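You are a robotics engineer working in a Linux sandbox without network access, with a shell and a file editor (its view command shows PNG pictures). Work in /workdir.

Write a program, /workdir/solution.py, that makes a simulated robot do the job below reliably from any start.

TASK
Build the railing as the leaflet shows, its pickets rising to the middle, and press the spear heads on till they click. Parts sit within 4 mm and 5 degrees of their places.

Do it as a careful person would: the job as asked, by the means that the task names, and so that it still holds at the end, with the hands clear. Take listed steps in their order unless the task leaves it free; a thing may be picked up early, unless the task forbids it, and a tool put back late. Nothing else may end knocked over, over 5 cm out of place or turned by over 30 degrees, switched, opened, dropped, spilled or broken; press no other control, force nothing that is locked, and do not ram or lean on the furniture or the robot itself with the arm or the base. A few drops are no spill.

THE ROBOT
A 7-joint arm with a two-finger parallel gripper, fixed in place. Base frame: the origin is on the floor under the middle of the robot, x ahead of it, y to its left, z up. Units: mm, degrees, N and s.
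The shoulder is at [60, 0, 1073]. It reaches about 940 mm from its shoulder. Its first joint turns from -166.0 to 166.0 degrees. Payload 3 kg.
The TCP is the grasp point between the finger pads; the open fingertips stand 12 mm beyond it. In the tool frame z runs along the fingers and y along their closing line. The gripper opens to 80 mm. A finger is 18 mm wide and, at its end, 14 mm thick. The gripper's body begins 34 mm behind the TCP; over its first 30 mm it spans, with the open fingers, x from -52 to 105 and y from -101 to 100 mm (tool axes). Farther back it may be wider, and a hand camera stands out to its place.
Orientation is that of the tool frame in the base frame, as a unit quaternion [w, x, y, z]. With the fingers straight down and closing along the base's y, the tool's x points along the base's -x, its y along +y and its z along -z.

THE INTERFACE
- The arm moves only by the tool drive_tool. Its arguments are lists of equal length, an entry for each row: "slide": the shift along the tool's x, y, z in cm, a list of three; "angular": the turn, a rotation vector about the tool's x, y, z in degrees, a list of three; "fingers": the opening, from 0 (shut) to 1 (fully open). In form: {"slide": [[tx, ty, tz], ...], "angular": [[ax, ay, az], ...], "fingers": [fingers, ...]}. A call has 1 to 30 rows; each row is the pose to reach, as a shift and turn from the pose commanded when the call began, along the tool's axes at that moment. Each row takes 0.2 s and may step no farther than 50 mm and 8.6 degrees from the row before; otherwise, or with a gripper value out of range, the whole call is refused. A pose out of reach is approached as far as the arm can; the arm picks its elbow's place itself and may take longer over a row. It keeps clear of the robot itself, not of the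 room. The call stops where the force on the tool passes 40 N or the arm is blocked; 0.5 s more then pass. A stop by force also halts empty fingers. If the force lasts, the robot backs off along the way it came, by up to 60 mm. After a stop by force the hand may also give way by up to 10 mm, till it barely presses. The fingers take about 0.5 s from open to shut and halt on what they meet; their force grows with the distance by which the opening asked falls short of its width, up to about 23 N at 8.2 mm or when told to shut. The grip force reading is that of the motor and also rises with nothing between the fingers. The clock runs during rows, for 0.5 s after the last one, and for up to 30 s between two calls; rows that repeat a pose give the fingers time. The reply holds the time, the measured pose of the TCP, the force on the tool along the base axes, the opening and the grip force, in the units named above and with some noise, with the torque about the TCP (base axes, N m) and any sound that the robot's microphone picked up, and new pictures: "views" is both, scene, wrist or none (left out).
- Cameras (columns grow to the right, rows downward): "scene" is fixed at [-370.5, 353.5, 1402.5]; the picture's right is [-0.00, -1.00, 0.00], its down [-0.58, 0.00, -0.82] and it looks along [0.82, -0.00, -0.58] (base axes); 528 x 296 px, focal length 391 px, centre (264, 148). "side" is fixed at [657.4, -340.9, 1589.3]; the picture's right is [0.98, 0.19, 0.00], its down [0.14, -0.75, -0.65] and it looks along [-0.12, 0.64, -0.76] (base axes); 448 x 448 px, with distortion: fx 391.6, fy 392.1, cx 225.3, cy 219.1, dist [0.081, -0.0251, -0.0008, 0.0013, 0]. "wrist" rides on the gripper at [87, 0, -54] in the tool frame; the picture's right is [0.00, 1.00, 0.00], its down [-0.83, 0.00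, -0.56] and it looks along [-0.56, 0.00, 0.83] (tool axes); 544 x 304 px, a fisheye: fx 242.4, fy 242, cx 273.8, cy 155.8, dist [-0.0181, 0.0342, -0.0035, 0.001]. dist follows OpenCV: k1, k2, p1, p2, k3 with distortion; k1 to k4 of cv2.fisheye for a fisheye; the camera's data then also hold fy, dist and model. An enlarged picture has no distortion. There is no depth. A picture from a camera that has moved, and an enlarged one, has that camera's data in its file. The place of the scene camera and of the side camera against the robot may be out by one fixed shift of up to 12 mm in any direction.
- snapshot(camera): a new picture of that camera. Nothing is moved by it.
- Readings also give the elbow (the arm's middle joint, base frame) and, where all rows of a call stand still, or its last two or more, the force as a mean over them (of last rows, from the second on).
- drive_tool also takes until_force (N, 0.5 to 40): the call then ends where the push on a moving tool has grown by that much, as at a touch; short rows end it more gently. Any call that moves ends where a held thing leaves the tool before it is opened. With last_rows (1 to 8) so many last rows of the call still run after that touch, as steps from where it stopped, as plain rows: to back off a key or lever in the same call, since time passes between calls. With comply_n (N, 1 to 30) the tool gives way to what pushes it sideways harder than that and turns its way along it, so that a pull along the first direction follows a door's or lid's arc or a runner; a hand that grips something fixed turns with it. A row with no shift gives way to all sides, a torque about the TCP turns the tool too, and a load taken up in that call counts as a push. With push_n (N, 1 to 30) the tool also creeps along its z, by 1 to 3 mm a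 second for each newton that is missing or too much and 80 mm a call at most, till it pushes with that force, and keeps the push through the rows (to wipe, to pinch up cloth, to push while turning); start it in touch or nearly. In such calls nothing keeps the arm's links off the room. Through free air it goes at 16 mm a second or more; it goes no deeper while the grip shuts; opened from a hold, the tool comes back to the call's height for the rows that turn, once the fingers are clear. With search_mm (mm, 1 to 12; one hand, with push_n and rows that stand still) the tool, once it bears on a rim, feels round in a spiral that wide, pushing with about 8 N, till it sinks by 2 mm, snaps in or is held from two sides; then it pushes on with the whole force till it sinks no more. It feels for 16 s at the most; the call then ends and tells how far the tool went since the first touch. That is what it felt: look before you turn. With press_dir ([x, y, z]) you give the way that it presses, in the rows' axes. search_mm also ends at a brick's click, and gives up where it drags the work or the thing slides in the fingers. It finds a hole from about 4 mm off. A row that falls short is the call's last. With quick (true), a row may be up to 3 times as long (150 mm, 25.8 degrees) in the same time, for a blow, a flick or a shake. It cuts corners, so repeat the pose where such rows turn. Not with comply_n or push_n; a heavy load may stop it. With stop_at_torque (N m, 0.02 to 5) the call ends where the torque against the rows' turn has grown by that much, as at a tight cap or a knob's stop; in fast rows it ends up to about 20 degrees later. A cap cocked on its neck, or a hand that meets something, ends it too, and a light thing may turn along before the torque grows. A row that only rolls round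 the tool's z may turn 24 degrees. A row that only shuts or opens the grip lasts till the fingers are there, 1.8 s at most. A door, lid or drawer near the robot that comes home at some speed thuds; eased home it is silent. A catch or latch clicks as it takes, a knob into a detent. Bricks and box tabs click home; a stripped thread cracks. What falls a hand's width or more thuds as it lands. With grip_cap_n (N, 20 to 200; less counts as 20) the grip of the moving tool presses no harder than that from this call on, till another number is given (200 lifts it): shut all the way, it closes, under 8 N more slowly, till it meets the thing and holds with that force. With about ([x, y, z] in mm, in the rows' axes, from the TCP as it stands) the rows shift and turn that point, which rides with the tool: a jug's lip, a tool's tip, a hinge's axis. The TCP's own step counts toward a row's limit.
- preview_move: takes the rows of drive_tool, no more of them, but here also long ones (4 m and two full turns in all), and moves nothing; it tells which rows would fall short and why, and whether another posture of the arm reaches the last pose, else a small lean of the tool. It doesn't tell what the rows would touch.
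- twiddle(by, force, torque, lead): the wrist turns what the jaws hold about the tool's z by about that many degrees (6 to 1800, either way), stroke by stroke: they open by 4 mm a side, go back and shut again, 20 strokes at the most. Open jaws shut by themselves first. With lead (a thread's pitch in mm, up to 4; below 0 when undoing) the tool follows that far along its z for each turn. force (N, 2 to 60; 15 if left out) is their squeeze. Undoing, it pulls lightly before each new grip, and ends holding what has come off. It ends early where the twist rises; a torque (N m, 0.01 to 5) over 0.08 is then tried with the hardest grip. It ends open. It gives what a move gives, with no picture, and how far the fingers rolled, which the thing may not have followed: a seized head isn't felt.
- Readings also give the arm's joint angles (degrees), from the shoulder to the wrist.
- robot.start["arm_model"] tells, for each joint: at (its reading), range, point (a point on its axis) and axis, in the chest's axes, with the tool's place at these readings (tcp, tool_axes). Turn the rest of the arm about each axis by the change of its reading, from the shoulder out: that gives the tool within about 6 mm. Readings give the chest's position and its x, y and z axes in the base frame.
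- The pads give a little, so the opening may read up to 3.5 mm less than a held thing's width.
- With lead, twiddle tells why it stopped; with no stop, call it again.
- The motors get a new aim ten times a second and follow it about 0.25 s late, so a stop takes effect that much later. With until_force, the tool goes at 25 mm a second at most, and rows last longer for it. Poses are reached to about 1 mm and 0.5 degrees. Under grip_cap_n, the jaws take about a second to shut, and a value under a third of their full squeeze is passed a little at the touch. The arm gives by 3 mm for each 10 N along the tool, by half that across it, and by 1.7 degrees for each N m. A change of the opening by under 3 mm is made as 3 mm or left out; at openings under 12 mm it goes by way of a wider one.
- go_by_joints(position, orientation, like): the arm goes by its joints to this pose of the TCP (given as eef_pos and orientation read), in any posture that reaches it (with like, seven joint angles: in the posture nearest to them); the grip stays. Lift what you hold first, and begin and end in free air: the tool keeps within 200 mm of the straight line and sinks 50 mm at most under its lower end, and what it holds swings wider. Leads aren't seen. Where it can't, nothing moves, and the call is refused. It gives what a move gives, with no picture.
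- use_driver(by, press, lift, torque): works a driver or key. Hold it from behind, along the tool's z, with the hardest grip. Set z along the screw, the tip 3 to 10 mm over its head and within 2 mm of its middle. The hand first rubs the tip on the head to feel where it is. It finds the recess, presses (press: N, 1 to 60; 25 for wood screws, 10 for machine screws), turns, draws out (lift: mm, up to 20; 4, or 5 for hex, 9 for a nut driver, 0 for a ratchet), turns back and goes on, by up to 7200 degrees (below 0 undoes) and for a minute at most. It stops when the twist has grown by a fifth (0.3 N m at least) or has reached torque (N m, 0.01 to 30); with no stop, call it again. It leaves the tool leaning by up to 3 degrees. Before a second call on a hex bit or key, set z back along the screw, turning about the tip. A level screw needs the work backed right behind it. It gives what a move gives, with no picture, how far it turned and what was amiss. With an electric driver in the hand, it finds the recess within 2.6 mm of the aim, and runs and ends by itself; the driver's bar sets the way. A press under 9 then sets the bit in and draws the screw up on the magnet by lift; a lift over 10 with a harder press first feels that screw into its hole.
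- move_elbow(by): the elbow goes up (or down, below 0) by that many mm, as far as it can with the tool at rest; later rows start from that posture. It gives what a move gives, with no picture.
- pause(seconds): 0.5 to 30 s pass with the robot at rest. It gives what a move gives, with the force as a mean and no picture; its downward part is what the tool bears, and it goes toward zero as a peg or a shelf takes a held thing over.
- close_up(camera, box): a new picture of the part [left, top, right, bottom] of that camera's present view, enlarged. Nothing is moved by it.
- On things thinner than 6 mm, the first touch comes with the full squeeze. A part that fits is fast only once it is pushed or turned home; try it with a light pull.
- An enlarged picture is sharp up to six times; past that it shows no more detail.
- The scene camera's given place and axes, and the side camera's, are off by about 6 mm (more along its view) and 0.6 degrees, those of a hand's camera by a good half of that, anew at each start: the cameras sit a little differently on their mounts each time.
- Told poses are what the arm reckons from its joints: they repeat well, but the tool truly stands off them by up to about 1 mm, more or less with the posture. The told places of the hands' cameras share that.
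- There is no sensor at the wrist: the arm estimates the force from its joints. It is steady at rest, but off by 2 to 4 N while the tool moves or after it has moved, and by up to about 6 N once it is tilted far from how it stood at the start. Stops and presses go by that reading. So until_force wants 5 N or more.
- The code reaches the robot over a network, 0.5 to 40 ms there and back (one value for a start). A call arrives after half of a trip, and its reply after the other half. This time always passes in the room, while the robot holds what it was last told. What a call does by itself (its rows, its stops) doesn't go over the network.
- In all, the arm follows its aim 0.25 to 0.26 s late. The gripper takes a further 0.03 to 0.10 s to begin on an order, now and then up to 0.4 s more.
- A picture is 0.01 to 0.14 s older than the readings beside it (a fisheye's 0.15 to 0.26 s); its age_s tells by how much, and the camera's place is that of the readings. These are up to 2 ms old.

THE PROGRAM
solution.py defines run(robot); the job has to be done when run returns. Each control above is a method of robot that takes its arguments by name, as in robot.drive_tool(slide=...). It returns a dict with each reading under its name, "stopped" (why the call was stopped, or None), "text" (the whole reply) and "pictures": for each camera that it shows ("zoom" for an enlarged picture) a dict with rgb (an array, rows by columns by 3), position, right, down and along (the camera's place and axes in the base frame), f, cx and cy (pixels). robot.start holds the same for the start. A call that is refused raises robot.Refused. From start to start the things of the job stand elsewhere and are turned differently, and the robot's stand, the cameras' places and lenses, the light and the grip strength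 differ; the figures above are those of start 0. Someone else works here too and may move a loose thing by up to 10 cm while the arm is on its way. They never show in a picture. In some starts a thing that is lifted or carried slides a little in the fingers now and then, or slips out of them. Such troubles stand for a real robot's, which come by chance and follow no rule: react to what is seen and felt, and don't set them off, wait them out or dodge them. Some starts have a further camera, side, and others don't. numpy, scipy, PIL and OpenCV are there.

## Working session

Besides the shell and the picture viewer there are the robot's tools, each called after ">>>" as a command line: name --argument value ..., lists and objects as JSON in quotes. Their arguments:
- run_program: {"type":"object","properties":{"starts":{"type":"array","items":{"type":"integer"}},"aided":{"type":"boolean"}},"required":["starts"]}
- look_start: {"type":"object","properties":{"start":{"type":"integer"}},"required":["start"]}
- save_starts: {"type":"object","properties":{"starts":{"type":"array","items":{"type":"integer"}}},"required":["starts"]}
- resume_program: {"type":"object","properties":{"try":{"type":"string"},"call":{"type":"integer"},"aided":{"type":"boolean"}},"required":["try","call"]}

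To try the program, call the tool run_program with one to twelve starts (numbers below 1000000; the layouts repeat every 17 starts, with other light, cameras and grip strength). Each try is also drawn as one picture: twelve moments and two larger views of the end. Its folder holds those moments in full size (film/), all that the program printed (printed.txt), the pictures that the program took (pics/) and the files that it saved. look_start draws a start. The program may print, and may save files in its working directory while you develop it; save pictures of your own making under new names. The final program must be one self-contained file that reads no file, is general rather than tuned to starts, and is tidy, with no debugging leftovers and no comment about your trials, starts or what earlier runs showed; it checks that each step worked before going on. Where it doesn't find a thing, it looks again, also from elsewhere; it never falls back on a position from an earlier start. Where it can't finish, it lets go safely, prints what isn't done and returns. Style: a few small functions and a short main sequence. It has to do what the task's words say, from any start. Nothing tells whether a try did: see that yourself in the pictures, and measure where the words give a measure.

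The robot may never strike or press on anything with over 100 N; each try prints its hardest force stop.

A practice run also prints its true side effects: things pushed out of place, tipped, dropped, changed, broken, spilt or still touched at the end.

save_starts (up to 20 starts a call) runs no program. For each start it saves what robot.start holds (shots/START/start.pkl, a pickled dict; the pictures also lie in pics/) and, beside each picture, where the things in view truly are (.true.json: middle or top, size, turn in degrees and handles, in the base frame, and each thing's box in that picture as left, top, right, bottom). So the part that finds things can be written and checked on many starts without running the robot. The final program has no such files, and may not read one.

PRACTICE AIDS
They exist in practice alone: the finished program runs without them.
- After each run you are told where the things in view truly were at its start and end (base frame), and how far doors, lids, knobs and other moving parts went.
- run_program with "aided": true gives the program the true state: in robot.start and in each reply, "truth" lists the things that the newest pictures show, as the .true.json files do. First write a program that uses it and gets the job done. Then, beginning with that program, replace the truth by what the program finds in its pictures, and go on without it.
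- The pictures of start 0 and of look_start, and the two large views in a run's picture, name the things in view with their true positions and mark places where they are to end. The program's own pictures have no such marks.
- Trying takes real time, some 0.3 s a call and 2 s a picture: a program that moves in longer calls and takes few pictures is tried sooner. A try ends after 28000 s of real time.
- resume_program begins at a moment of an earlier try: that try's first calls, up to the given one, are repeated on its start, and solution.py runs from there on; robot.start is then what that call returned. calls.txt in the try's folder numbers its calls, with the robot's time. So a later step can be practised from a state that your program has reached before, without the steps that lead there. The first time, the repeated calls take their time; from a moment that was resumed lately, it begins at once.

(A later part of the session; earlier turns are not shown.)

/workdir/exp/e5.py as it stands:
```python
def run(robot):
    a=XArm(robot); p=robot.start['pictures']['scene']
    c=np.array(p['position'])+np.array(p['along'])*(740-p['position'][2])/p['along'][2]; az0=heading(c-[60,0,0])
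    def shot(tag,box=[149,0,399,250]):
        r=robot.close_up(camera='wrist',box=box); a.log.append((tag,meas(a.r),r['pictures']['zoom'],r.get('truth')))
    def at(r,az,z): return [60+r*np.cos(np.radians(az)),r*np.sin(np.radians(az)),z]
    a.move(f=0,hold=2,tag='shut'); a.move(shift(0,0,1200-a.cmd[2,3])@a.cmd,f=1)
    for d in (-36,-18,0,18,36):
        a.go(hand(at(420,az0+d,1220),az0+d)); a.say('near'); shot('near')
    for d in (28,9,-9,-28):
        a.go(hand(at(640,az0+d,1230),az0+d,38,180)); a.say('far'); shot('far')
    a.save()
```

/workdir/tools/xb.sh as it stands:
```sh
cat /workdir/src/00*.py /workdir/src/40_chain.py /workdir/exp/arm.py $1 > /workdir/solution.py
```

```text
truly, at the start (base frame, mm): bottom rail middle [398.0, 490.0, 759.0], turned -41.0 degrees; short picket middle [185.0, 744.0, 830.0], turned -43.0 degrees; medium picket middle [278.0, 659.0, 840.0], turned -43.0 degrees; long picket middle [155.0, 772.0, 850.0], turned -43.0 degrees; medium picket middle [216.0, 716.0, 840.0], turned -43.0 degrees; short picket middle [247.0, 687.0, 830.0], turned -43.0 degrees; cast collar middle [52.0, 687.0, 765.0], turned 111.0 degrees; cast collar middle [271.0, 777.0, 765.0], turned 71.0 degrees; cast collar middle [52.0, 573.0, 765.0], turned -142.0 degrees; channel rail middle [296.0, 428.0, 759.0], turned -43.0 degrees; flat rail middle [258.0, 387.0, 756.0], turned -43.0 degrees; iron ring middle [620.0, 276.0, 774.0], turned -38.0 degrees; iron ring middle [655.0, 320.0, 774.0], turned -38.0 degrees; iron ring middle [686.0, 224.0, 774.0], turned -38.0 degrees; iron ring middle [721.0, 268.0, 774.0], turned -38.0 degrees; spear head middle [571.0, 540.0, 749.0], turned 146.0 degrees
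truly, at the end (base frame, mm): bottom rail middle [398.0, 490.0, 759.0], turned -41.0 degrees; short picket middle [185.0, 744.0, 830.0], turned -43.0 degrees; medium picket middle [278.0, 659.0, 840.0], turned -43.0 degrees; long picket middle [155.0, 772.0, 850.0], turned -43.0 degrees; medium picket middle [216.0, 716.0, 840.0], turned -43.0 degrees; short picket middle [247.0, 687.0, 830.0], turned -43.0 degrees; cast collar middle [52.0, 687.0, 765.0], turned 111.0 degrees; cast collar middle [271.0, 777.0, 765.0], turned 71.0 degrees; cast collar middle [52.0, 573.0, 765.0], turned -142.0 degrees; channel rail middle [296.0, 428.0, 759.0], turned -43.0 degrees; flat rail middle [258.0, 387.0, 756.0], turned -43.0 degrees; iron ring middle [620.0, 276.0, 774.0], turned -38.0 degrees; iron ring middle [655.0, 320.0, 774.0], turned -38.0 degrees; iron ring middle [686.0, 224.0, 774.0], turned -38.0 degrees; iron ring middle [721.0, 268.0, 774.0], turned -38.0 degrees; spear head middle [571.0, 540.0, 749.0], turned 146.0 degrees
shut t 1.6 p [ 407.9   47.1 1095.7] err [-0.   -0.1  -0.1   0.    0.    0.11] F [0.0, 0.0, 0.1] Tq [-0.01, 0.0, 0.0] gap 0.0 25.9  mean force: [0.0, 0.01, 0.02]
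near t 3.9 p [ 471.9   83.6 1220. ] err [-0.3  -0.36  0.    0.11  0.01  0.16] F [0.3, 2.8, 0.6] Tq [-0.36, 0.13, -0.11] gap 79.6 0.0 
near t 5.8 p [ 425.7  206.5 1219.8] err [ 0.03 -0.51  0.2  -0.03  0.11  0.09] F [-0.3, 3.1, 2.4] Tq [-0.2, 0.08, 0.03] gap 79.6 0.0 
near t 7.2 p [ 343.4  309.9 1220.1] err [ 0.06  0.26 -0.1   0.36  0.03  0.13] F [-1.2, 1.1, 1.1] Tq [0.07, 0.06, 0.13] gap 79.6 0.0 
near t 8.7 p [ 233.7  381.2 1220. ] err [ 1.09 -0.14  0.   -0.03 -0.16 -0.24] F [2.3, 3.1, 2.0] Tq [-0.06, 0.4, 0.26] gap 79.6 0.1 
near t 10.2 p [ 107.2  416.9 1219.8] err [0.44 0.14 0.2  0.09 0.08 0.01] F [-2.5, 4.9, 2.3] Tq [-0.23, -0.19, -0.03] gap 79.6 0.1 
far t 15.3 p [ 220.1  619.  1229.7] err [-0.68  0.26 -0.15 -0.04  0.2  -0.05] F [-3.6, 1.2, 1.6] Tq [-0.35, -0.24, -0.19] gap 79.6 0.1 
far t 16.5 p [ 413.8  532.3 1230.5] err [-0.36  1.48 -0.92  0.18 -0.03 -0.13] F [-4.1, 5.0, -0.4] Tq [-0.52, -0.3, -0.48] gap 79.6 0.0 
far t 18.7 p [ 559.9  399.8 1229.9] err [ 0.02 -1.44  0.15  0.16 -0.11 -0.1 ] F [-2.4, 4.0, -0.5] Tq [-0.44, -0.3, -0.18] gap 79.6 0.0 
far t 20.4 p [ 662.7  214.1 1229.9] err [-0.38 -0.39 -0.17  0.18 -0.2  -0.14] F [-3.9, 4.2, 0.8] Tq [-0.42, -0.09, -0.23] gap 79.6 0.0

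start 21: the program ran to its end; ended at 21 s after 20 calls; force stops 0; side effects: none; picture: runs/009_start21/film.png
truly, at the start (base frame, mm): bottom rail middle [385.0, 489.0, 759.0], turned -41.0 degrees; short picket middle [166.0, 741.0, 830.0], turned -24.0 degrees; medium picket middle [281.0, 689.0, 840.0], turned -24.0 degrees; long picket middle [128.0, 758.0, 850.0], turned -24.0 degrees; medium picket middle [204.0, 723.0, 840.0], turned -24.0 degrees; short picket middle [243.0, 706.0, 830.0], turned -24.0 degrees; cast collar middle [125.0, 540.0, 765.0], turned 43.0 degrees; cast collar middle [178.0, 581.0, 765.0], turned 170.0 degrees; cast collar middle [422.0, 658.0, 765.0], turned -36.0 degrees; channel rail middle [287.0, 389.0, 759.0], turned -40.0 degrees; flat rail middle [251.0, 346.0, 756.0], turned -40.0 degrees; iron ring middle [584.0, 236.0, 774.0], turned -10.0 degrees; iron ring middle [594.0, 291.0, 774.0], turned -10.0 degrees; iron ring middle [667.0, 222.0, 774.0], turned -10.0 degrees; iron ring middle [677.0, 277.0, 774.0], turned -10.0 degrees; spear head middle [696.0, 98.0, 749.0], turned 48.0 degrees
truly, at the end (base frame, mm): bottom rail middle [385.0, 489.0, 759.0], turned -41.0 degrees; short picket middle [166.0, 741.0, 830.0], turned -24.0 degrees; medium picket middle [281.0, 689.0, 840.0], turned -24.0 degrees; long picket middle [128.0, 758.0, 850.0], turned -24.0 degrees; medium picket middle [204.0, 723.0, 840.0], turned -24.0 degrees; short picket middle [243.0, 706.0, 830.0], turned -24.0 degrees; cast collar middle [125.0, 540.0, 765.0], turned 43.0 degrees; cast collar middle [178.0, 581.0, 765.0], turned 170.0 degrees; cast collar middle [422.0, 658.0, 765.0], turned -36.0 degrees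; channel rail middle [287.0, 389.0, 759.0], turned -40.0 degrees; flat rail middle [251.0, 346.0, 756.0], turned -40.0 degrees; iron ring middle [584.0, 236.0, 774.0], turned -10.0 degrees; iron ring middle [594.0, 291.0, 774.0], turned -10.0 degrees; iron ring middle [667.0, 222.0, 774.0], turned -10.0 degrees; iron ring middle [677.0, 277.0, 774.0], turned -10.0 degrees; spear head middle [696.0, 98.0, 749.0], turned 48.0 degrees
shut t 1.6 p [ 396.  139. 1032.] err [-0.2  -0.   -0.1   0.   -0.11 -0.  ] F [0.1, 0.0, 0.0] Tq [0.0, 0.0, 0.0] gap 0.0 31.9  mean force: [0.06, -0.02, -0.05]
near t 4.2 p [ 476.    60.6 1220.1] err [-0.39 -0.29 -0.1  -0.36  0.2  -0.05] F [0.8, 1.8, 1.5] Tq [-0.22, 0.06, -0.1] gap 79.7 0.0 
near t 5.3 p [ 436.6  187.3 1219.7] err [-0.6   0.85  0.3   0.33  0.08 -0.16] F [2.4, 1.4, 3.0] Tq [-0.04, 0.13, -0.07] gap 79.7 0.1 
near t 7.2 p [ 360.5  292.6 1220.5] err [ 0.58 -0.66 -0.5   0.11  0.04  0.02] F [3.5, -0.2, 0.4] Tq [0.09, 0.35, -0.2] gap 79.7 0.1 
near t 8.5 p [ 254.3  371.8 1220.3] err [ 0.49  0.59 -0.3   0.26  0.02 -0.09] F [0.7, -0.5, 1.1] Tq [0.14, 0.0, -0.1] gap 79.7 0.0 
near t 9.9 p [ 130.3  413.4 1220.1] err [ 0.67  0.16 -0.1   0.01  0.16 -0.02] F [0.4, 2.0, 1.4] Tq [-0.13, -0.1, -0.15] gap 79.7 0.1 
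far t 15.7 p [ 253.9  609.8 1229.7] err [-0.28 -0.37  0.17 -0.06  0.01  0.12] F [2.2, 1.2, 2.0] Tq [-0.27, -0.08, -0.08] gap 79.7 0.0 
far t 17.6 p [ 441.2  514.3 1230.2] err [ 0.26 -1.41 -0.05  0.03 -0.09  0.04] F [2.0, 2.9, 2.5] Tq [-0.41, 0.07, -0.09] gap 79.7 0.2 
far t 19.0 p [ 581.2  370.5 1229.6] err [-0.67 -0.89 -0.01  0.19 -0.23  0.09] F [-0.4, 0.9, 0.8] Tq [-0.14, -0.03, -0.23] gap 79.7 0.1 
far t 21.1 p [ 673.3  181.  1229.7] err [-0.62 -1.28 -0.1   0.11  0.33 -0.19] F [-0.2, 0.5, 2.5] Tq [-0.08, 0.28, -0.18] gap 79.7 0.0

start 22: the program ran to its end; ended at 21 s after 20 calls; force stops 0; side effects: none; picture: runs/009_start22/film.png
truly, at the start (base frame, mm): bottom rail middle [534.0, 480.0, 759.0], turned 150.0 degrees; short picket middle [292.0, 726.0, 830.0], turned -45.0 degrees; medium picket middle [381.0, 637.0, 840.0], turned -45.0 degrees; long picket middle [262.0, 756.0, 850.0], turned -45.0 degrees; medium picket middle [322.0, 697.0, 840.0], turned -45.0 degrees; short picket middle [351.0, 667.0, 830.0], turned -45.0 degrees; cast collar middle [250.0, 446.0, 765.0], turned 2.0 degrees; cast collar middle [267.0, 604.0, 765.0], turned -79.0 degrees; cast collar middle [583.0, 723.0, 765.0], turned -163.0 degrees; channel rail middle [458.0, 344.0, 759.0], turned -42.0 degrees; flat rail middle [421.0, 302.0, 756.0], turned -42.0 degrees; iron ring middle [763.0, 262.0, 774.0], turned -78.0 degrees; iron ring middle [818.0, 274.0, 774.0], turned -78.0 degrees; iron ring middle [781.0, 180.0, 774.0], turned -78.0 degrees; iron ring middle [836.0, 192.0, 774.0], turned -78.0 degrees; spear head middle [590.0, 171.0, 749.0], turned 121.0 degrees
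truly, at the end (base frame, mm): bottom rail middle [534.0, 480.0, 759.0], turned 150.0 degrees; short picket middle [292.0, 726.0, 830.0], turned -45.0 degrees; medium picket middle [381.0, 637.0, 840.0], turned -45.0 degrees; long picket middle [262.0, 756.0, 850.0], turned -45.0 degrees; medium picket middle [322.0, 697.0, 840.0], turned -45.0 degrees; short picket middle [351.0, 667.0, 830.0], turned -45.0 degrees; cast collar middle [250.0, 446.0, 765.0], turned 2.0 degrees; cast collar middle [267.0, 604.0, 765.0], turned -79.0 degrees; cast collar middle [583.0, 723.0, 765.0], turned -163.0 degrees; channel rail middle [458.0, 344.0, 759.0], turned -42.0 degrees; flat rail middle [421.0, 302.0, 756.0], turned -42.0 degrees; iron ring middle [763.0, 262.0, 774.0], turned -78.0 degrees; iron ring middle [818.0, 274.0, 774.0], turned -78.0 degrees; iron ring middle [781.0, 180.0, 774.0], turned -78.0 degrees; iron ring middle [836.0, 192.0, 774.0], turned -78.0 degrees; spear head middle [590.0, 171.0, 749.0], turned 121.0 degrees
shut t 1.6 p [ 386.  350. 1097.] err [0.3 0.  0.2 0.  0.  0. ] F [-0.3, 0.0, 0.0] Tq [0.0, -0.03, 0.0] gap 0.0 28.1  mean force: [-0.01, 0.0, -0.01]
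near t 4.7 p [ 473.4   70.9 1220.3] err [ 0.56 -0.14 -0.3  -0.11 -0.01  0.11] F [2.4, 0.3, 2.9] Tq [0.08, 0.29, -0.12] gap 79.9 0.1 
near t 6.6 p [ 432.2  194.9 1220.3] err [-0.14 -0.82 -0.3  -0.25  0.06  0.09] F [1.6, -2.9, 0.2] Tq [0.29, 0.17, -0.08] gap 79.9 0.1 
near t 7.7 p [ 353.2  300.9 1220.2] err [-0.13 -0.06 -0.2   0.19 -0.17 -0.04] F [1.7, 0.5, 1.4] Tq [0.0, 0.29, 0.04] gap 79.9 0.0 
near t 8.9 p [ 244.9  376.2 1220.4] err [ 0.82  0.55 -0.4   0.35  0.08 -0.01] F [0.8, 0.4, 1.1] Tq [0.08, 0.05, 0.06] gap 79.9 0.0 
near t 10.4 p [ 120.7  415.3 1220.2] err [ 0.29 -0.48 -0.2  -0.1  -0.24 -0.06] F [1.9, 0.0, 1.8] Tq [0.04, 0.17, 0.06] gap 79.9 0.0 
far t 16.1 p [ 238.8  613.9 1230.3] err [-0.28 -0.12 -0.6  -0.04  0.02 -0.1 ] F [0.3, -2.2, 2.9] Tq [0.01, 0.15, 0.06] gap 79.9 0.2 
far t 17.4 p [ 429.9  522.  1230.3] err [ 0.01  0.81 -0.38  0.1   0.06  0.14] F [1.3, 0.4, 2.7] Tq [-0.09, 0.34, 0.16] gap 79.9 0.1 
far t 18.8 p [ 573.   381.9 1229.8] err [-0.48  0.95 -0.12  0.49 -0.1  -0.07] F [0.8, 0.1, 1.2] Tq [0.04, 0.25, 0.04] gap 79.9 0.1 
far t 20.8 p [ 669.4  196.3 1230.5] err [ 0.49 -1.17 -0.25  0.15  0.19 -0.23] F [1.6, -0.2, 0.9] Tq [-0.02, 0.29, -0.08] gap 79.9 0.1

start 23: the program ran to its end; ended at 22 s after 20 calls; force stops 0; side effects: none; picture: runs/009_start23/film.png
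truly, at the start (base frame, mm): bottom rail middle [466.0, 570.0, 759.0], turned 47.0 degrees; short picket middle [339.0, 789.0, 830.0], turned -68.0 degrees; medium picket middle [386.0, 672.0, 840.0], turned -68.0 degrees; long picket middle [324.0, 828.0, 850.0], turned -68.0 degrees; medium picket middle [355.0, 750.0, 840.0], turned -68.0 degrees; short picket middle [371.0, 711.0, 830.0], turned -68.0 degrees; cast collar middle [242.0, 669.0, 765.0], turned 129.0 degrees; cast collar middle [225.0, 490.0, 765.0], turned 4.0 degrees; cast collar middle [130.0, 515.0, 765.0], turned -95.0 degrees; channel rail middle [374.0, 352.0, 759.0], turned -51.0 degrees; flat rail middle [330.0, 317.0, 756.0], turned -51.0 degrees; iron ring middle [622.0, 198.0, 774.0], turned -55.0 degrees; iron ring middle [667.0, 230.0, 774.0], turned -55.0 degrees; iron ring middle [670.0, 129.0, 774.0], turned -55.0 degrees; iron ring middle [716.0, 161.0, 774.0], turned -55.0 degrees; spear head middle [653.0, 340.0, 749.0], turned 22.0 degrees
truly, at the end (base frame, mm): bottom rail middle [466.0, 570.0, 759.0], turned 47.0 degrees; short picket middle [339.0, 789.0, 830.0], turned -68.0 degrees; medium picket middle [386.0, 672.0, 840.0], turned -68.0 degrees; long picket middle [324.0, 828.0, 850.0], turned -68.0 degrees; medium picket middle [355.0, 750.0, 840.0], turned -68.0 degrees; short picket middle [371.0, 711.0, 830.0], turned -68.0 degrees; cast collar middle [242.0, 669.0, 765.0], turned 129.0 degrees; cast collar middle [225.0, 490.0, 765.0], turned 4.0 degrees; cast collar middle [130.0, 515.0, 765.0], turned -95.0 degrees; channel rail middle [374.0, 352.0, 759.0], turned -51.0 degrees; flat rail middle [330.0, 317.0, 756.0], turned -51.0 degrees; iron ring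 middle [622.0, 198.0, 774.0], turned -55.0 degrees; iron ring middle [667.0, 230.0, 774.0], turned -55.0 degrees; iron ring middle [670.0, 129.0, 774.0], turned -55.0 degrees; iron ring middle [716.0, 161.0, 774.0], turned -55.0 degrees; spear head middle [653.0, 340.0, 749.0], turned 22.0 degrees
shut t 1.6 p [ 149.5  436.6 1011. ] err [-0.2  0.1 -0.1  0.   0.   0. ] F [-0.1, -0.1, 0.0] Tq [0.01, -0.01, 0.0] gap 0.0 17.2  mean force: [-0.09, -0.13, -0.05]
near t 5.7 p [ 463.7  116.7 1219.8] err [-0.23 -0.01  0.2  -0.24  0.08  0.03] F [0.2, 2.0, 1.2] Tq [-0.16, 0.07, 0.06] gap 79.5 0.0 
near t 6.8 p [ 407.7  236.5 1220. ] err [-0.51  0.72  0.    0.19  0.18  0.16] F [1.3, 0.7, 2.0] Tq [-0.05, 0.07, 0.05] gap 79.5 0.1 
near t 8.1 p [ 317.8  331.7 1219.7] err [-0.1   0.15  0.3  -0.05  0.1   0.02] F [0.5, 2.6, 0.9] Tq [-0.21, 0.09, 0.06] gap 79.5 0.0 
near t 9.5 p [ 202.4  394.9 1220.3] err [ 0.21  0.34 -0.3   0.25  0.04  0.07] F [0.6, 1.2, 1.3] Tq [-0.02, 0.13, 0.05] gap 79.5 0.1 
near t 10.9 p [  73.4  420.2 1219.8] err [-0.41  0.36  0.2   0.08  0.24  0.07] F [1.0, 1.0, 2.0] Tq [-0.02, 0.2, 0.14] gap 79.5 0.1 
far t 15.9 p [ 169.6  630.7 1229.7] err [-0.06 -0.19  0.33 -0.04  0.1   0.06] F [-1.0, 0.4, 1.8] Tq [-0.18, -0.15, 0.12] gap 79.5 0.1 
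far t 17.9 p [ 368.   561.  1230.4] err [ 0.24 -1.2  -0.32  0.15 -0.01 -0.25] F [-3.4, 0.7, 2.0] Tq [-0.13, -0.28, 0.02] gap 79.5 0.0 
far t 19.4 p [ 526.3  437.3 1230.2] err [-0.45 -0.42 -0.61  0.21  0.01  0.27] F [-2.2, 0.5, 1.2] Tq [-0.17, -0.16, 0.07] gap 79.5 0.1 
far t 21.5 p [ 644.1  262.8 1229.9] err [ 0.33 -1.11  0.38  0.18 -0.15 -0.1 ] F [0.0, 1.9, 3.6] Tq [-0.38, 0.11, 0.04] gap 79.5 0.0

start 24: the program ran to its end; ended at 21 s after 20 calls; force stops 0; side effects: none; picture: runs/009_start24/film.png
truly, at the start (base frame, mm): bottom rail middle [518.0, 454.0, 759.0], turned 138.0 degrees; short picket middle [279.0, 749.0, 830.0], turned -81.0 degrees; medium picket middle [299.0, 624.0, 840.0], turned -81.0 degrees; long picket middle [272.0, 790.0, 850.0], turned -81.0 degrees; medium picket middle [286.0, 707.0, 840.0], turned -81.0 degrees; short picket middle [293.0, 666.0, 830.0], turned -81.0 degrees; cast collar middle [132.0, 559.0, 765.0], turned 8.0 degrees; cast collar middle [59.0, 640.0, 765.0], turned 20.0 degrees; cast collar middle [347.0, 452.0, 765.0], turned -150.0 degrees; channel rail middle [320.0, 319.0, 759.0], turned -41.0 degrees; flat rail middle [283.0, 277.0, 756.0], turned -41.0 degrees; iron ring middle [661.0, 257.0, 774.0], turned -43.0 degrees; iron ring middle [699.0, 298.0, 774.0], turned -43.0 degrees; iron ring middle [722.0, 200.0, 774.0], turned -43.0 degrees; iron ring middle [761.0, 241.0, 774.0], turned -43.0 degrees; spear head middle [427.0, 135.0, 749.0], turned -73.0 degrees
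truly, at the end (base frame, mm): bottom rail middle [518.0, 454.0, 759.0], turned 138.0 degrees; short picket middle [279.0, 749.0, 830.0], turned -81.0 degrees; medium picket middle [299.0, 624.0, 840.0], turned -81.0 degrees; long picket middle [272.0, 790.0, 850.0], turned -81.0 degrees; medium picket middle [286.0, 707.0, 840.0], turned -81.0 degrees; short picket middle [293.0, 666.0, 830.0], turned -81.0 degrees; cast collar middle [132.0, 559.0, 765.0], turned 8.0 degrees; cast collar middle [59.0, 640.0, 765.0], turned 20.0 degrees; cast collar middle [347.0, 452.0, 765.0], turned -150.0 degrees; channel rail middle [320.0, 319.0, 759.0], turned -41.0 degrees; flat rail middle [283.0, 277.0, 756.0], turned -41.0 degrees; iron ring middle [661.0, 257.0, 774.0], turned -43.0 degrees; iron ring middle [699.0, 298.0, 774.0], turned -43.0 degrees; iron ring middle [722.0, 200.0, 774.0], turned -43.0 degrees; iron ring middle [761.0, 241.0, 774.0], turned -43.0 degrees; spear head middle [427.0, 135.0, 749.0], turned -73.0 degrees
shut t 1.6 p [ 485.1   -3.9 1034.8] err [-0.1 -0.2 -0.2  0.   0.   0. ] F [0.1, -0.1, 0.0] Tq [0.01, 0.02, -0.02] gap 0.0 26.2  mean force: [0.14, -0.12, -0.01]
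near t 4.1 p [ 473.8   70.7 1219.9] err [0.2  0.32 0.1  0.   0.   0.13] F [0.5, -1.0, 1.2] Tq [0.04, 0.03, 0.02] gap 79.9 0.0 
near t 6.0 p [ 432.8  194.2 1219.7] err [-0.35 -0.99  0.3  -0.11 -0.03 -0.  ] F [0.3, -0.2, 2.4] Tq [0.06, -0.1, 0.09] gap 79.9 0.1 
near t 7.4 p [ 353.5  300.4 1219.9] err [ 0.02  0.1   0.1   0.26 -0.02  0.01] F [-1.4, -0.5, 1.2] Tq [0.1, -0.34, -0.02] gap 79.9 0.0 
near t 8.7 p [ 246.4  375.6 1219.6] err [ 0.69 -0.33  0.4   0.23  0.28 -0.1 ] F [-1.4, -0.5, 2.3] Tq [0.34, 0.02, -0.05] gap 79.9 0.1 
near t 10.2 p [ 121.   414.9 1219.7] err [ 0.64 -0.11  0.3   0.17  0.15 -0.16] F [-0.3, 0.2, 2.0] Tq [-0.08, -0.01, -0.07] gap 79.9 0.1 
far t 15.1 p [ 240.   612.9 1229.6] err [-1.2   0.2  -0.43 -0.14 -0.2  -0.06] F [-2.4, 1.0, 3.1] Tq [0.02, -0.02, -0.42] gap 79.9 0.1 
far t 17.1 p [ 429.1  523.3 1229.8] err [ 0.17 -1.7   0.39  0.06  0.12 -0.14] F [-1.3, -0.2, 1.3] Tq [0.2, -0.11, -0.21] gap 79.9 0.1 
far t 18.5 p [ 573.2  382.  1230.2] err [-0.06 -0.12 -0.3   0.06  0.13 -0.08] F [-0.7, -0.9, 0.6] Tq [0.21, 0.15, -0.12] gap 79.9 0.1 
far t 20.7 p [ 669.6  194.8 1229.7] err [-0.21 -0.78  0.22 -0.05  0.16  0.1 ] F [-1.6, 0.3, 1.3] Tq [0.11, 0.16, 0.02] gap 79.9 0.0

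start 25: the program ran to its end; ended at 18 s after 20 calls; force stops 0; side effects: none; picture: runs/009_start25/film.png
truly, at the start (base frame, mm): bottom rail middle [386.0, 490.0, 759.0], turned -49.0 degrees; short picket middle [229.0, 838.0, 830.0], turned -45.0 degrees; medium picket middle [318.0, 749.0, 840.0], turned -45.0 degrees; long picket middle [199.0, 868.0, 850.0], turned -45.0 degrees; medium picket middle [258.0, 808.0, 840.0], turned -45.0 degrees; short picket middle [288.0, 779.0, 830.0], turned -45.0 degrees; cast collar middle [156.0, 779.0, 765.0], turned 95.0 degrees; cast collar middle [207.0, 644.0, 765.0], turned -54.0 degrees; cast collar middle [70.0, 562.0, 765.0], turned 148.0 degrees; channel rail middle [237.0, 461.0, 759.0], turned -46.0 degrees; flat rail middle [196.0, 422.0, 756.0], turned -46.0 degrees; iron ring middle [604.0, 395.0, 774.0], turned -67.0 degrees; iron ring middle [656.0, 417.0, 774.0], turned -67.0 degrees; iron ring middle [637.0, 318.0, 774.0], turned -67.0 degrees; iron ring middle [688.0, 339.0, 774.0], turned -67.0 degrees; spear head middle [477.0, 265.0, 749.0], turned 21.0 degrees
truly, at the end (base frame, mm): bottom rail middle [386.0, 490.0, 759.0], turned -49.0 degrees; short picket middle [229.0, 838.0, 830.0], turned -45.0 degrees; medium picket middle [318.0, 749.0, 840.0], turned -45.0 degrees; long picket middle [199.0, 868.0, 850.0], turned -45.0 degrees; medium picket middle [258.0, 808.0, 840.0], turned -45.0 degrees; short picket middle [288.0, 779.0, 830.0], turned -45.0 degrees; cast collar middle [156.0, 779.0, 765.0], turned 95.0 degrees; cast collar middle [207.0, 644.0, 765.0], turned -54.0 degrees; cast collar middle [70.0, 562.0, 765.0], turned 148.0 degrees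; channel rail middle [237.0, 461.0, 759.0], turned -46.0 degrees; flat rail middle [196.0, 422.0, 756.0], turned -46.0 degrees; iron ring middle [604.0, 395.0, 774.0], turned -67.0 degrees; iron ring middle [656.0, 417.0, 774.0], turned -67.0 degrees; iron ring middle [637.0, 318.0, 774.0], turned -67.0 degrees; iron ring middle [688.0, 339.0, 774.0], turned -67.0 degrees; spear head middle [477.0, 265.0, 749.0], turned 21.0 degrees
shut t 1.6 p [ 401.3   87.6 1101.7] err [-0.1 -0.2  0.   0.   0.   0. ] F [0.0, 0.0, 0.0] Tq [0.0, 0.0, 0.0] gap 0.0 19.4  mean force: [0.01, 0.01, -0.01]
near t 3.9 p [ 449.9  156.5 1220.2] err [-0.14 -0.29 -0.2   0.07  0.25  0.01] F [1.2, -0.1, 0.0] Tq [-0.04, 0.14, 0.01] gap 79.5 0.0 
near t 5.0 p [ 382.3  269.9 1219.8] err [-0.38  0.25  0.2   0.07  0.15 -0.22] F [1.3, -0.6, 1.7] Tq [0.11, 0.16, -0.13] gap 79.5 0.1 
near t 6.5 p [ 282.6  355.6 1220. ] err [0.47 0.33 0.   0.2  0.11 0.11] F [1.4, 0.7, 1.8] Tq [-0.2, 0.17, 0.01] gap 79.5 0.0 
near t 7.8 p [ 162.2  407.2 1219.8] err [ 0.17  0.01  0.2   0.09  0.07 -0.12] F [1.8, 0.3, 2.4] Tq [0.05, 0.24, 0.12] gap 79.5 0.1 
near t 9.2 p [  30.6  418.7 1219.7] err [0.27 0.79 0.3  0.16 0.01 0.02] F [1.1, -1.7, -0.2] Tq [0.18, 0.02, 0.09] gap 79.5 0.0 
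far t 14.2 p [ 105.4  638.2 1229.7] err [-0.33 -0.24  0.12  0.05 -0.03 -0.05] F [2.5, 1.6, -0.8] Tq [0.11, 0.15, 0.23] gap 79.5 0.1 
far t 15.5 p [ 311.5  588.4 1230.2] err [ 0.04  0.59 -0.22 -0.16 -0.15  0.15] F [0.3, 0.9, -0.9] Tq [0.11, 0.16, 0.02] gap 79.5 0.1 
far t 17.0 p [ 481.   482.1 1229.4] err [-0.33  0.43  0.5   0.04  0.25  0.03] F [0.6, 3.0, -1.0] Tq [-0.09, -0.04, -0.06] gap 79.5 0.0 
far t 18.3 p [ 614.9  317.9 1229.6] err [-0.63  1.13  0.01  0.04 -0.18  0.03] F [-0.3, 0.3, -0.4] Tq [0.11, 0.08, -0.09] gap 79.5 0.2

start 26: the program ran to its end; ended at 23 s after 20 calls; force stops 0; side effects: none; picture: runs/009_start26/film.png
truly, at the start (base frame, mm): bottom rail middle [583.0, 164.0, 759.0], turned -88.0 degrees; short picket middle [615.0, 604.0, 830.0], turned -111.0 degrees; medium picket middle [570.0, 486.0, 840.0], turned -111.0 degrees; long picket middle [630.0, 643.0, 850.0], turned -111.0 degrees; medium picket middle [600.0, 565.0, 840.0], turned -111.0 degrees; short picket middle [585.0, 525.0, 830.0], turned -111.0 degrees; cast collar middle [387.0, 520.0, 765.0], turned -6.0 degrees; cast collar middle [375.0, 423.0, 765.0], turned 40.0 degrees; cast collar middle [732.0, 249.0, 765.0], turned -148.0 degrees; channel rail middle [461.0, 208.0, 759.0], turned -93.0 degrees; flat rail middle [405.0, 211.0, 756.0], turned -93.0 degrees; iron ring middle [597.0, -62.0, 774.0], turned -87.0 degrees; iron ring middle [653.0, -58.0, 774.0], turned -87.0 degrees; iron ring middle [602.0, -145.0, 774.0], turned -87.0 degrees; iron ring middle [658.0, -142.0, 774.0], turned -87.0 degrees; spear head middle [715.0, 0.0, 749.0], turned 111.0 degrees
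truly, at the end (base frame, mm): bottom rail middle [583.0, 164.0, 759.0], turned -88.0 degrees; short picket middle [615.0, 604.0, 830.0], turned -111.0 degrees; medium picket middle [570.0, 486.0, 840.0], turned -111.0 degrees; long picket middle [630.0, 643.0, 850.0], turned -111.0 degrees; medium picket middle [600.0, 565.0, 840.0], turned -111.0 degrees; short picket middle [585.0, 525.0, 830.0], turned -111.0 degrees; cast collar middle [387.0, 520.0, 765.0], turned -6.0 degrees; cast collar middle [375.0, 423.0, 765.0], turned 40.0 degrees; cast collar middle [732.0, 249.0, 765.0], turned -148.0 degrees; channel rail middle [461.0, 208.0, 759.0], turned -93.0 degrees; flat rail middle [405.0, 211.0, 756.0], turned -93.0 degrees; iron ring middle [597.0, -62.0, 774.0], turned -87.0 degrees; iron ring middle [653.0, -58.0, 774.0], turned -87.0 degrees; iron ring middle [602.0, -145.0, 774.0], turned -87.0 degrees; iron ring middle [658.0, -142.0, 774.0], turned -87.0 degrees; spear head middle [715.0, 0.0, 749.0], turned 111.0 degrees
shut t 1.6 p [444.3 225.9 999.7] err [-0.1 -0.2 -0.   0.   0.   0. ] F [0.0, 0.0, 0.0] Tq [0.01, 0.0, 0.0] gap 0.0 23.5  mean force: [0.01, 0.02, 0.0]
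near t 5.9 p [ 459.  -131.5 1219.5] err [-0.11  1.05  0.5   0.15  0.21  0.14] F [-0.4, -0.3, -0.8] Tq [0.05, 0.13, 0.02] gap 80.0 0.0 
near t 7.2 p [ 480.7   -1.2 1220. ] err [-0.7   1.62  0.    0.23 -0.    0.07] F [0.0, -1.9, 0.7] Tq [0.37, 0.08, 0.06] gap 80.0 0.1 
near t 9.2 p [ 460.6  126.6 1219.8] err [-0.13 -0.57  0.2   0.    0.    0.25] F [0.6, -0.5, 0.1] Tq [0.12, 0.15, 0.13] gap 80.0 0.0 
near t 10.5 p [ 401.4  245.  1220. ] err [-0.21  0.36  0.    0.33  0.11  0.09] F [0.7, 0.2, 0.3] Tq [-0.02, 0.04, 0.03] gap 80.0 0.0 
near t 11.9 p [ 308.9  338.2 1219.6] err [0.08 0.24 0.4  0.   0.   0.13] F [0.2, -0.6, 0.2] Tq [0.19, 0.07, 0.2] gap 80.0 0.0 
far t 17.0 p [ 508.2  456.6 1229.7] err [-0.33  0.94  0.12 -0.32  0.    0.08] F [-2.8, -1.1, 0.7] Tq [0.06, -0.06, -0.22] gap 80.0 0.1 
far t 19.0 p [ 631.2  288.1 1229.7] err [-0.39 -1.67  0.08  0.05  0.01 -0.15] F [-2.0, -0.6, 1.2] Tq [0.18, 0.02, -0.02] gap 80.0 0.1 
far t 20.4 p [ 692.4   96.4 1230.2] err [-0.11 -0.57 -0.34  0.17 -0.06  0.06] F [-1.4, -0.5, 0.5] Tq [0.19, 0.17, -0.11] gap 80.0 0.0 
far t 22.6 p [ 690.2 -114.6 1229.9] err [ 0.36 -0.87  0.41  0.13 -0.14 -0.27] F [-0.4, -0.1, 0.5] Tq [-0.16, 0.14, 0.0] gap 80.0 0.0

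start 27: the program ran to its end; ended at 22 s after 20 calls; force stops 0; side effects: none; picture: runs/009_start27/film.png
truly, at the start (base frame, mm): bottom rail middle [731.0, 43.0, 759.0], turned 95.0 degrees; short picket middle [750.0, 420.0, 830.0], turned -77.0 degrees; medium picket middle [778.0, 297.0, 840.0], turned -77.0 degrees; long picket middle [740.0, 461.0, 850.0], turned -77.0 degrees; medium picket middle [759.0, 379.0, 840.0], turned -77.0 degrees; short picket middle [769.0, 338.0, 830.0], turned -77.0 degrees; cast collar middle [582.0, 558.0, 765.0], turned -80.0 degrees; cast collar middle [644.0, 332.0, 765.0], turned -103.0 degrees; cast collar middle [574.0, 467.0, 765.0], turned 149.0 degrees; channel rail middle [532.0, 148.0, 759.0], turned -92.0 degrees; flat rail middle [476.0, 150.0, 756.0], turned -92.0 degrees; iron ring middle [689.0, -197.0, 774.0], turned -107.0 degrees; iron ring middle [743.0, -213.0, 774.0], turned -107.0 degrees; iron ring middle [665.0, -278.0, 774.0], turned -107.0 degrees; iron ring middle [719.0, -294.0, 774.0], turned -107.0 degrees; spear head middle [595.0, -4.0, 749.0], turned -30.0 degrees
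truly, at the end (base frame, mm): bottom rail middle [731.0, 43.0, 759.0], turned 95.0 degrees; short picket middle [750.0, 420.0, 830.0], turned -77.0 degrees; medium picket middle [778.0, 297.0, 840.0], turned -77.0 degrees; long picket middle [740.0, 461.0, 850.0], turned -77.0 degrees; medium picket middle [759.0, 379.0, 840.0], turned -77.0 degrees; short picket middle [769.0, 338.0, 830.0], turned -77.0 degrees; cast collar middle [582.0, 558.0, 765.0], turned -80.0 degrees; cast collar middle [644.0, 332.0, 765.0], turned -103.0 degrees; cast collar middle [574.0, 467.0, 765.0], turned 149.0 degrees; channel rail middle [532.0, 148.0, 759.0], turned -92.0 degrees; flat rail middle [476.0, 150.0, 756.0], turned -92.0 degrees; iron ring middle [689.0, -197.0, 774.0], turned -107.0 degrees; iron ring middle [743.0, -213.0, 774.0], turned -107.0 degrees; iron ring middle [665.0, -278.0, 774.0], turned -107.0 degrees; iron ring middle [719.0, -294.0, 774.0], turned -107.0 degrees; spear head middle [595.0, -4.0, 749.0], turned -30.0 degrees
shut t 1.6 p [ 347.9  427.5 1102.2] err [ 0.1 -0.1  0.1  0.   0.   0. ] F [0.0, -0.1, -0.1] Tq [0.0, -0.01, -0.01] gap 0.0 22.9  mean force: [0.01, 0.0, 0.01]
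near t 5.4 p [ 445.9 -164.5 1219.9] err [ 0.5  -0.32  0.1   0.07 -0.25 -0.09] F [0.4, -0.8, -1.0] Tq [0.11, -0.04, 0.04] gap 79.9 0.0 
near t 7.3 p [ 478.1  -36.9 1219.8] err [ 0.27 -0.    0.2  -0.01 -0.11  0.12] F [-0.1, -2.1, -0.9] Tq [0.17, -0.06, 0.14] gap 79.9 0.0 
near t 8.4 p [ 469.    93.4 1220.3] err [ 0.47 -0.68 -0.3   0.24 -0.09  0.21] F [0.5, -1.6, 0.1] Tq [0.16, 0.12, 0.14] gap 79.9 0.1 
near t 9.5 p [ 419.8  215.6 1219.8] err [ 0.55 -0.19  0.2   0.25 -0.05  0.1 ] F [0.6, -1.8, 0.5] Tq [0.07, 0.05, 0.07] gap 79.9 0.0 
near t 11.6 p [ 336.3  316.4 1219.8] err [-0.06 -0.63  0.2  -0.1  -0.05  0.03] F [0.3, -2.4, 0.2] Tq [0.2, 0.05, 0.02] gap 79.9 0.0 
far t 16.6 p [ 543.6  419.  1229.6] err [-0.35  0.56  0.23  0.06  0.02 -0.15] F [0.4, -2.5, 0.0] Tq [0.02, -0.02, 0.12] gap 79.9 0.1 
far t 17.9 p [ 654.8  238.1 1229.8] err [ 0.42  1.57  0.58  0.15 -0.04 -0.06] F [-0.9, -0.6, 0.3] Tq [-0.09, -0.1, 0.08] gap 79.9 0.0 
far t 19.4 p [ 699.2   43.4 1230.1] err [ 0.59  0.81  0.33 -0.01  0.06 -0.05] F [-1.6, -1.8, 0.6] Tq [0.13, -0.17, 0.28] gap 79.9 0.0 
far t 21.6 p [ 678.2 -165.5 1229.7] err [-0.21 -0.62  0.22  0.16 -0.1  -0.29] F [-0.5, -2.8, 0.6] Tq [0.28, -0.12, 0.28] gap 79.9 0.0

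start 28: the program ran to its end; ended at 21 s after 20 calls; force stops 0; side effects: none; picture: runs/009_start28/film.png
truly, at the start (base frame, mm): bottom rail middle [558.0, 582.0, 759.0], turned -137.0 degrees; short picket middle [315.0, 710.0, 830.0], turned -58.0 degrees; medium picket middle [383.0, 603.0, 840.0], turned -58.0 degrees; long picket middle [293.0, 745.0, 850.0], turned -58.0 degrees; medium picket middle [338.0, 674.0, 840.0], turned -58.0 degrees; short picket middle [360.0, 639.0, 830.0], turned -58.0 degrees; cast collar middle [188.0, 626.0, 765.0], turned -72.0 degrees; cast collar middle [277.0, 546.0, 765.0], turned 16.0 degrees; cast collar middle [433.0, 744.0, 765.0], turned 77.0 degrees; channel rail middle [467.0, 374.0, 759.0], turned -47.0 degrees; flat rail middle [426.0, 336.0, 756.0], turned -47.0 degrees; iron ring middle [757.0, 307.0, 774.0], turned -45.0 degrees; iron ring middle [796.0, 346.0, 774.0], turned -45.0 degrees; iron ring middle [816.0, 247.0, 774.0], turned -45.0 degrees; iron ring middle [856.0, 287.0, 774.0], turned -45.0 degrees; spear head middle [623.0, 98.0, 749.0], turned 137.0 degrees
truly, at the end (base frame, mm): bottom rail middle [558.0, 582.0, 759.0], turned -137.0 degrees; short picket middle [315.0, 710.0, 830.0], turned -58.0 degrees; medium picket middle [383.0, 603.0, 840.0], turned -58.0 degrees; long picket middle [293.0, 745.0, 850.0], turned -58.0 degrees; medium picket middle [338.0, 674.0, 840.0], turned -58.0 degrees; short picket middle [360.0, 639.0, 830.0], turned -58.0 degrees; cast collar middle [188.0, 626.0, 765.0], turned -72.0 degrees; cast collar middle [277.0, 546.0, 765.0], turned 16.0 degrees; cast collar middle [433.0, 744.0, 765.0], turned 77.0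 degrees; channel rail middle [467.0, 374.0, 759.0], turned -47.0 degrees; flat rail middle [426.0, 336.0, 756.0], turned -47.0 degrees; iron ring middle [757.0, 307.0, 774.0], turned -45.0 degrees; iron ring middle [796.0, 346.0, 774.0], turned -45.0 degrees; iron ring middle [816.0, 247.0, 774.0], turned -45.0 degrees; iron ring middle [856.0, 287.0, 774.0], turned -45.0 degrees; spear head middle [623.0, 98.0, 749.0], turned 137.0 degrees
shut t 1.6 p [ 351.4  334.4 1053.2] err [0.1 0.1 0.  0.  0.  0. ] F [0.0, -0.1, -0.1] Tq [0.01, 0.0, 0.01] gap 0.0 28.8  mean force: [0.0, -0.02, 0.0]
near t 4.8 p [ 474.    71.3 1219.9] err [-0.09 -0.41  0.1   0.11  0.01  0.07] F [-3.3, 0.1, 0.9] Tq [-0.06, -0.47, 0.05] gap 79.6 0.0 
near t 6.7 p [ 431.5  195.4 1220. ] err [ 0.25 -0.62  0.   -0.11 -0.03 -0.08] F [0.5, 0.0, 1.6] Tq [-0.17, -0.16, -0.01] gap 79.6 0.0 
near t 7.8 p [ 352.8  300.8 1219.7] err [ 0.22 -0.41  0.3   0.    0.   -0.22] F [-0.6, 1.9, 1.3] Tq [-0.13, -0.1, 0.04] gap 79.6 0.0 
near t 9.1 p [ 245.3  375.8 1220.4] err [ 1.   -0.55 -0.4   0.1   0.06  0.07] F [-0.7, 2.4, 3.1] Tq [-0.3, -0.03, 0.03] gap 79.6 0.0 
near t 10.4 p [ 119.2  414.8 1220. ] err [ 1.    0.36  0.    0.41  0.05 -0.06] F [0.0, 0.3, 1.6] Tq [-0.06, -0.09, -0.07] gap 79.6 0.1 
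far t 16.1 p [ 238.4  614.9 1230.4] err [ 0.45  0.08 -0.16 -0.07 -0.25  0.04] F [-1.3, -1.8, 3.0] Tq [0.03, -0.03, -0.01] gap 79.6 0.1 
far t 17.3 p [ 429.3  522.6 1229.6] err [-0.31  0.84  0.26  0.28 -0.1   0.17] F [-1.4, -2.7, 3.3] Tq [0.0, 0.1, -0.01] gap 79.6 0.2 
far t 19.4 p [ 571.5  385.2 1230. ] err [ 0.25 -1.73  0.2   0.07  0.29 -0.06] F [0.0, -2.7, 3.0] Tq [-0.05, 0.29, 0.21] gap 79.6 0.0 
far t 20.9 p [ 668.8  196.9 1229.7] err [-0.3  -1.06  0.14  0.27 -0.02  0.15] F [0.1, -4.5, 0.8] Tq [0.21, -0.03, 0.48] gap 79.6 0.0
```

```bash
cd /workdir; ls -ld --time-style=full-iso runs/009*; cut -c1-200 runs/009_start17/printed.txt; grep -h shut runs/009*/printed.txt | sed 's/.*gap/gap/' | cut -c1-14
```

```text
drwxr-xr-x 4 agent agent 4096 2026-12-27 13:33:29.837772147 +0000 runs/009_start17
drwxr-xr-x 4 agent agent 4096 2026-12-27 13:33:40.697772522 +0000 runs/009_start18
drwxr-xr-x 4 agent agent 4096 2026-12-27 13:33:30.769772180 +0000 runs/009_start19
drwxr-xr-x 4 agent agent 4096 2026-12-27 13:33:42.765772593 +0000 runs/009_start20
drwxr-xr-x 4 agent agent 4096 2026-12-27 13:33:39.877772493 +0000 runs/009_start21
drwxr-xr-x 4 agent agent 4096 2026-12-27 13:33:17.902615526 +0000 runs/009_start22
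drwxr-xr-x 4 agent agent 4096 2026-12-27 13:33:28.585772104 +0000 runs/009_start23
drwxr-xr-x 4 agent agent 4096 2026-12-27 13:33:40.453772513 +0000 runs/009_start24
drwxr-xr-x 4 agent agent 4096 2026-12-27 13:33:17.773771732 +0000 runs/009_start25
drwxr-xr-x 4 agent agent 4096 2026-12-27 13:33:18.169771745 +0000 runs/009_start26
drwxr-xr-x 4 agent agent 4096 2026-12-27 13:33:17.921771737 +0000 runs/009_start27
drwxr-xr-x 4 agent agent 4096 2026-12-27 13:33:30.069772155 +0000 runs/009_start28
shut t 1.6 p [ 255.5  400.8 1033.8] err [ 0.   0.1 -0.1  0.   0.   0. ] F [0.0, -0.1, 0.0] Tq [0.01, 0.01, 0.01] gap 0.0 34.2  mean force: [0.0, 0.0, 0.0]
near t 5.4 p [ 477.9   38.6 1219.9] err [ 0.32 -0.53  0.1   0.01 -0.11  0.08] F [0.4, 1.1, -0.7] Tq [-0.12, -0.09, -0.04] gap 80.0 0.0 
near t 6.5 p [ 445.2  167.2 1219.9] err [0.08 0.84 0.1  0.22 0.05 0.17] F [-0.3, -0.5, -0.5] Tq [0.0, -0.34, -0.19] gap 80.0 0.1 
near t 7.8 p [ 375.   278.4 1219.6] err [-0.39  0.89  0.4   0.07  0.15 -0.12] F [0.1, -1.1, 0.2] Tq [0.26, -0.15, -0.07] gap 80.0 0.0 
near t 9.4 p [ 274.1  361.7 1219.8] err [-0.32  0.2   0.2   0.26  0.01  0.27] F [-0.4, -0.4, -1.3] Tq [0.11, -0.06, -0.16] gap 80.0 0.1 
near t 10.8 p [ 151.   409.9 1219.9] err [ 0.12  0.98  0.1   0.14 -0.18 -0.06] F [0.4, -1.4, -1.8] Tq [0.11, -0.04, -0.28] gap 80.0 0.1 
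far t 15.8 p [ 285.4  599.  1229.5] err [-0.3  -0.33  0.4   0.02  0.08  0.13] F [-0.5, 0.5, -0.1] Tq [-0.32, -0.08, -0.19] gap 80.0 0.0 
far t 17.0 p [ 468.8  492.4 1229.4] err [-0.38  0.56  0.46  0.31 -0.05  0.14] F [-0.9, 0.2, 0.4] Tq [-0.2, -0.15, -0.31] gap 80.0 0.1 
far t 18.6 p [ 600.8  341.7 1230.2] err [-0.11  0.71 -0.34 -0.03  0.06  0.15] F [0.2, 1.8, 0.7] Tq [-0.33, -0.13, -0.17] gap 80.0 0.0 
far t 20.0 p [ 682.8  147.6 1230.2] err [ 0.16  0.19 -0.13  0.07 -0.16  0.26] F [0.4, 1.5, 0.4] Tq [-0.31, 0.12, -0.15] gap 80.0 0.0 
gap 0.0 34.2  
gap 0.0 31.3  
gap 0.0 24.6  
gap 0.0 25.9  
gap 0.0 31.9  
gap 0.0 28.1  
gap 0.0 17.2  
gap 0.0 26.2  
gap 0.0 19.4  
gap 0.0 23.5  
gap 0.0 22.9  
gap 0.0 28.8  
```

```bash
cd /workdir && sed -i "s/a.say('near'); //; s/a.say('far'); //; s/,tag='shut'//" exp/e5.py && bash tools/xb.sh exp/e5.py
```

```text
(no output)
```

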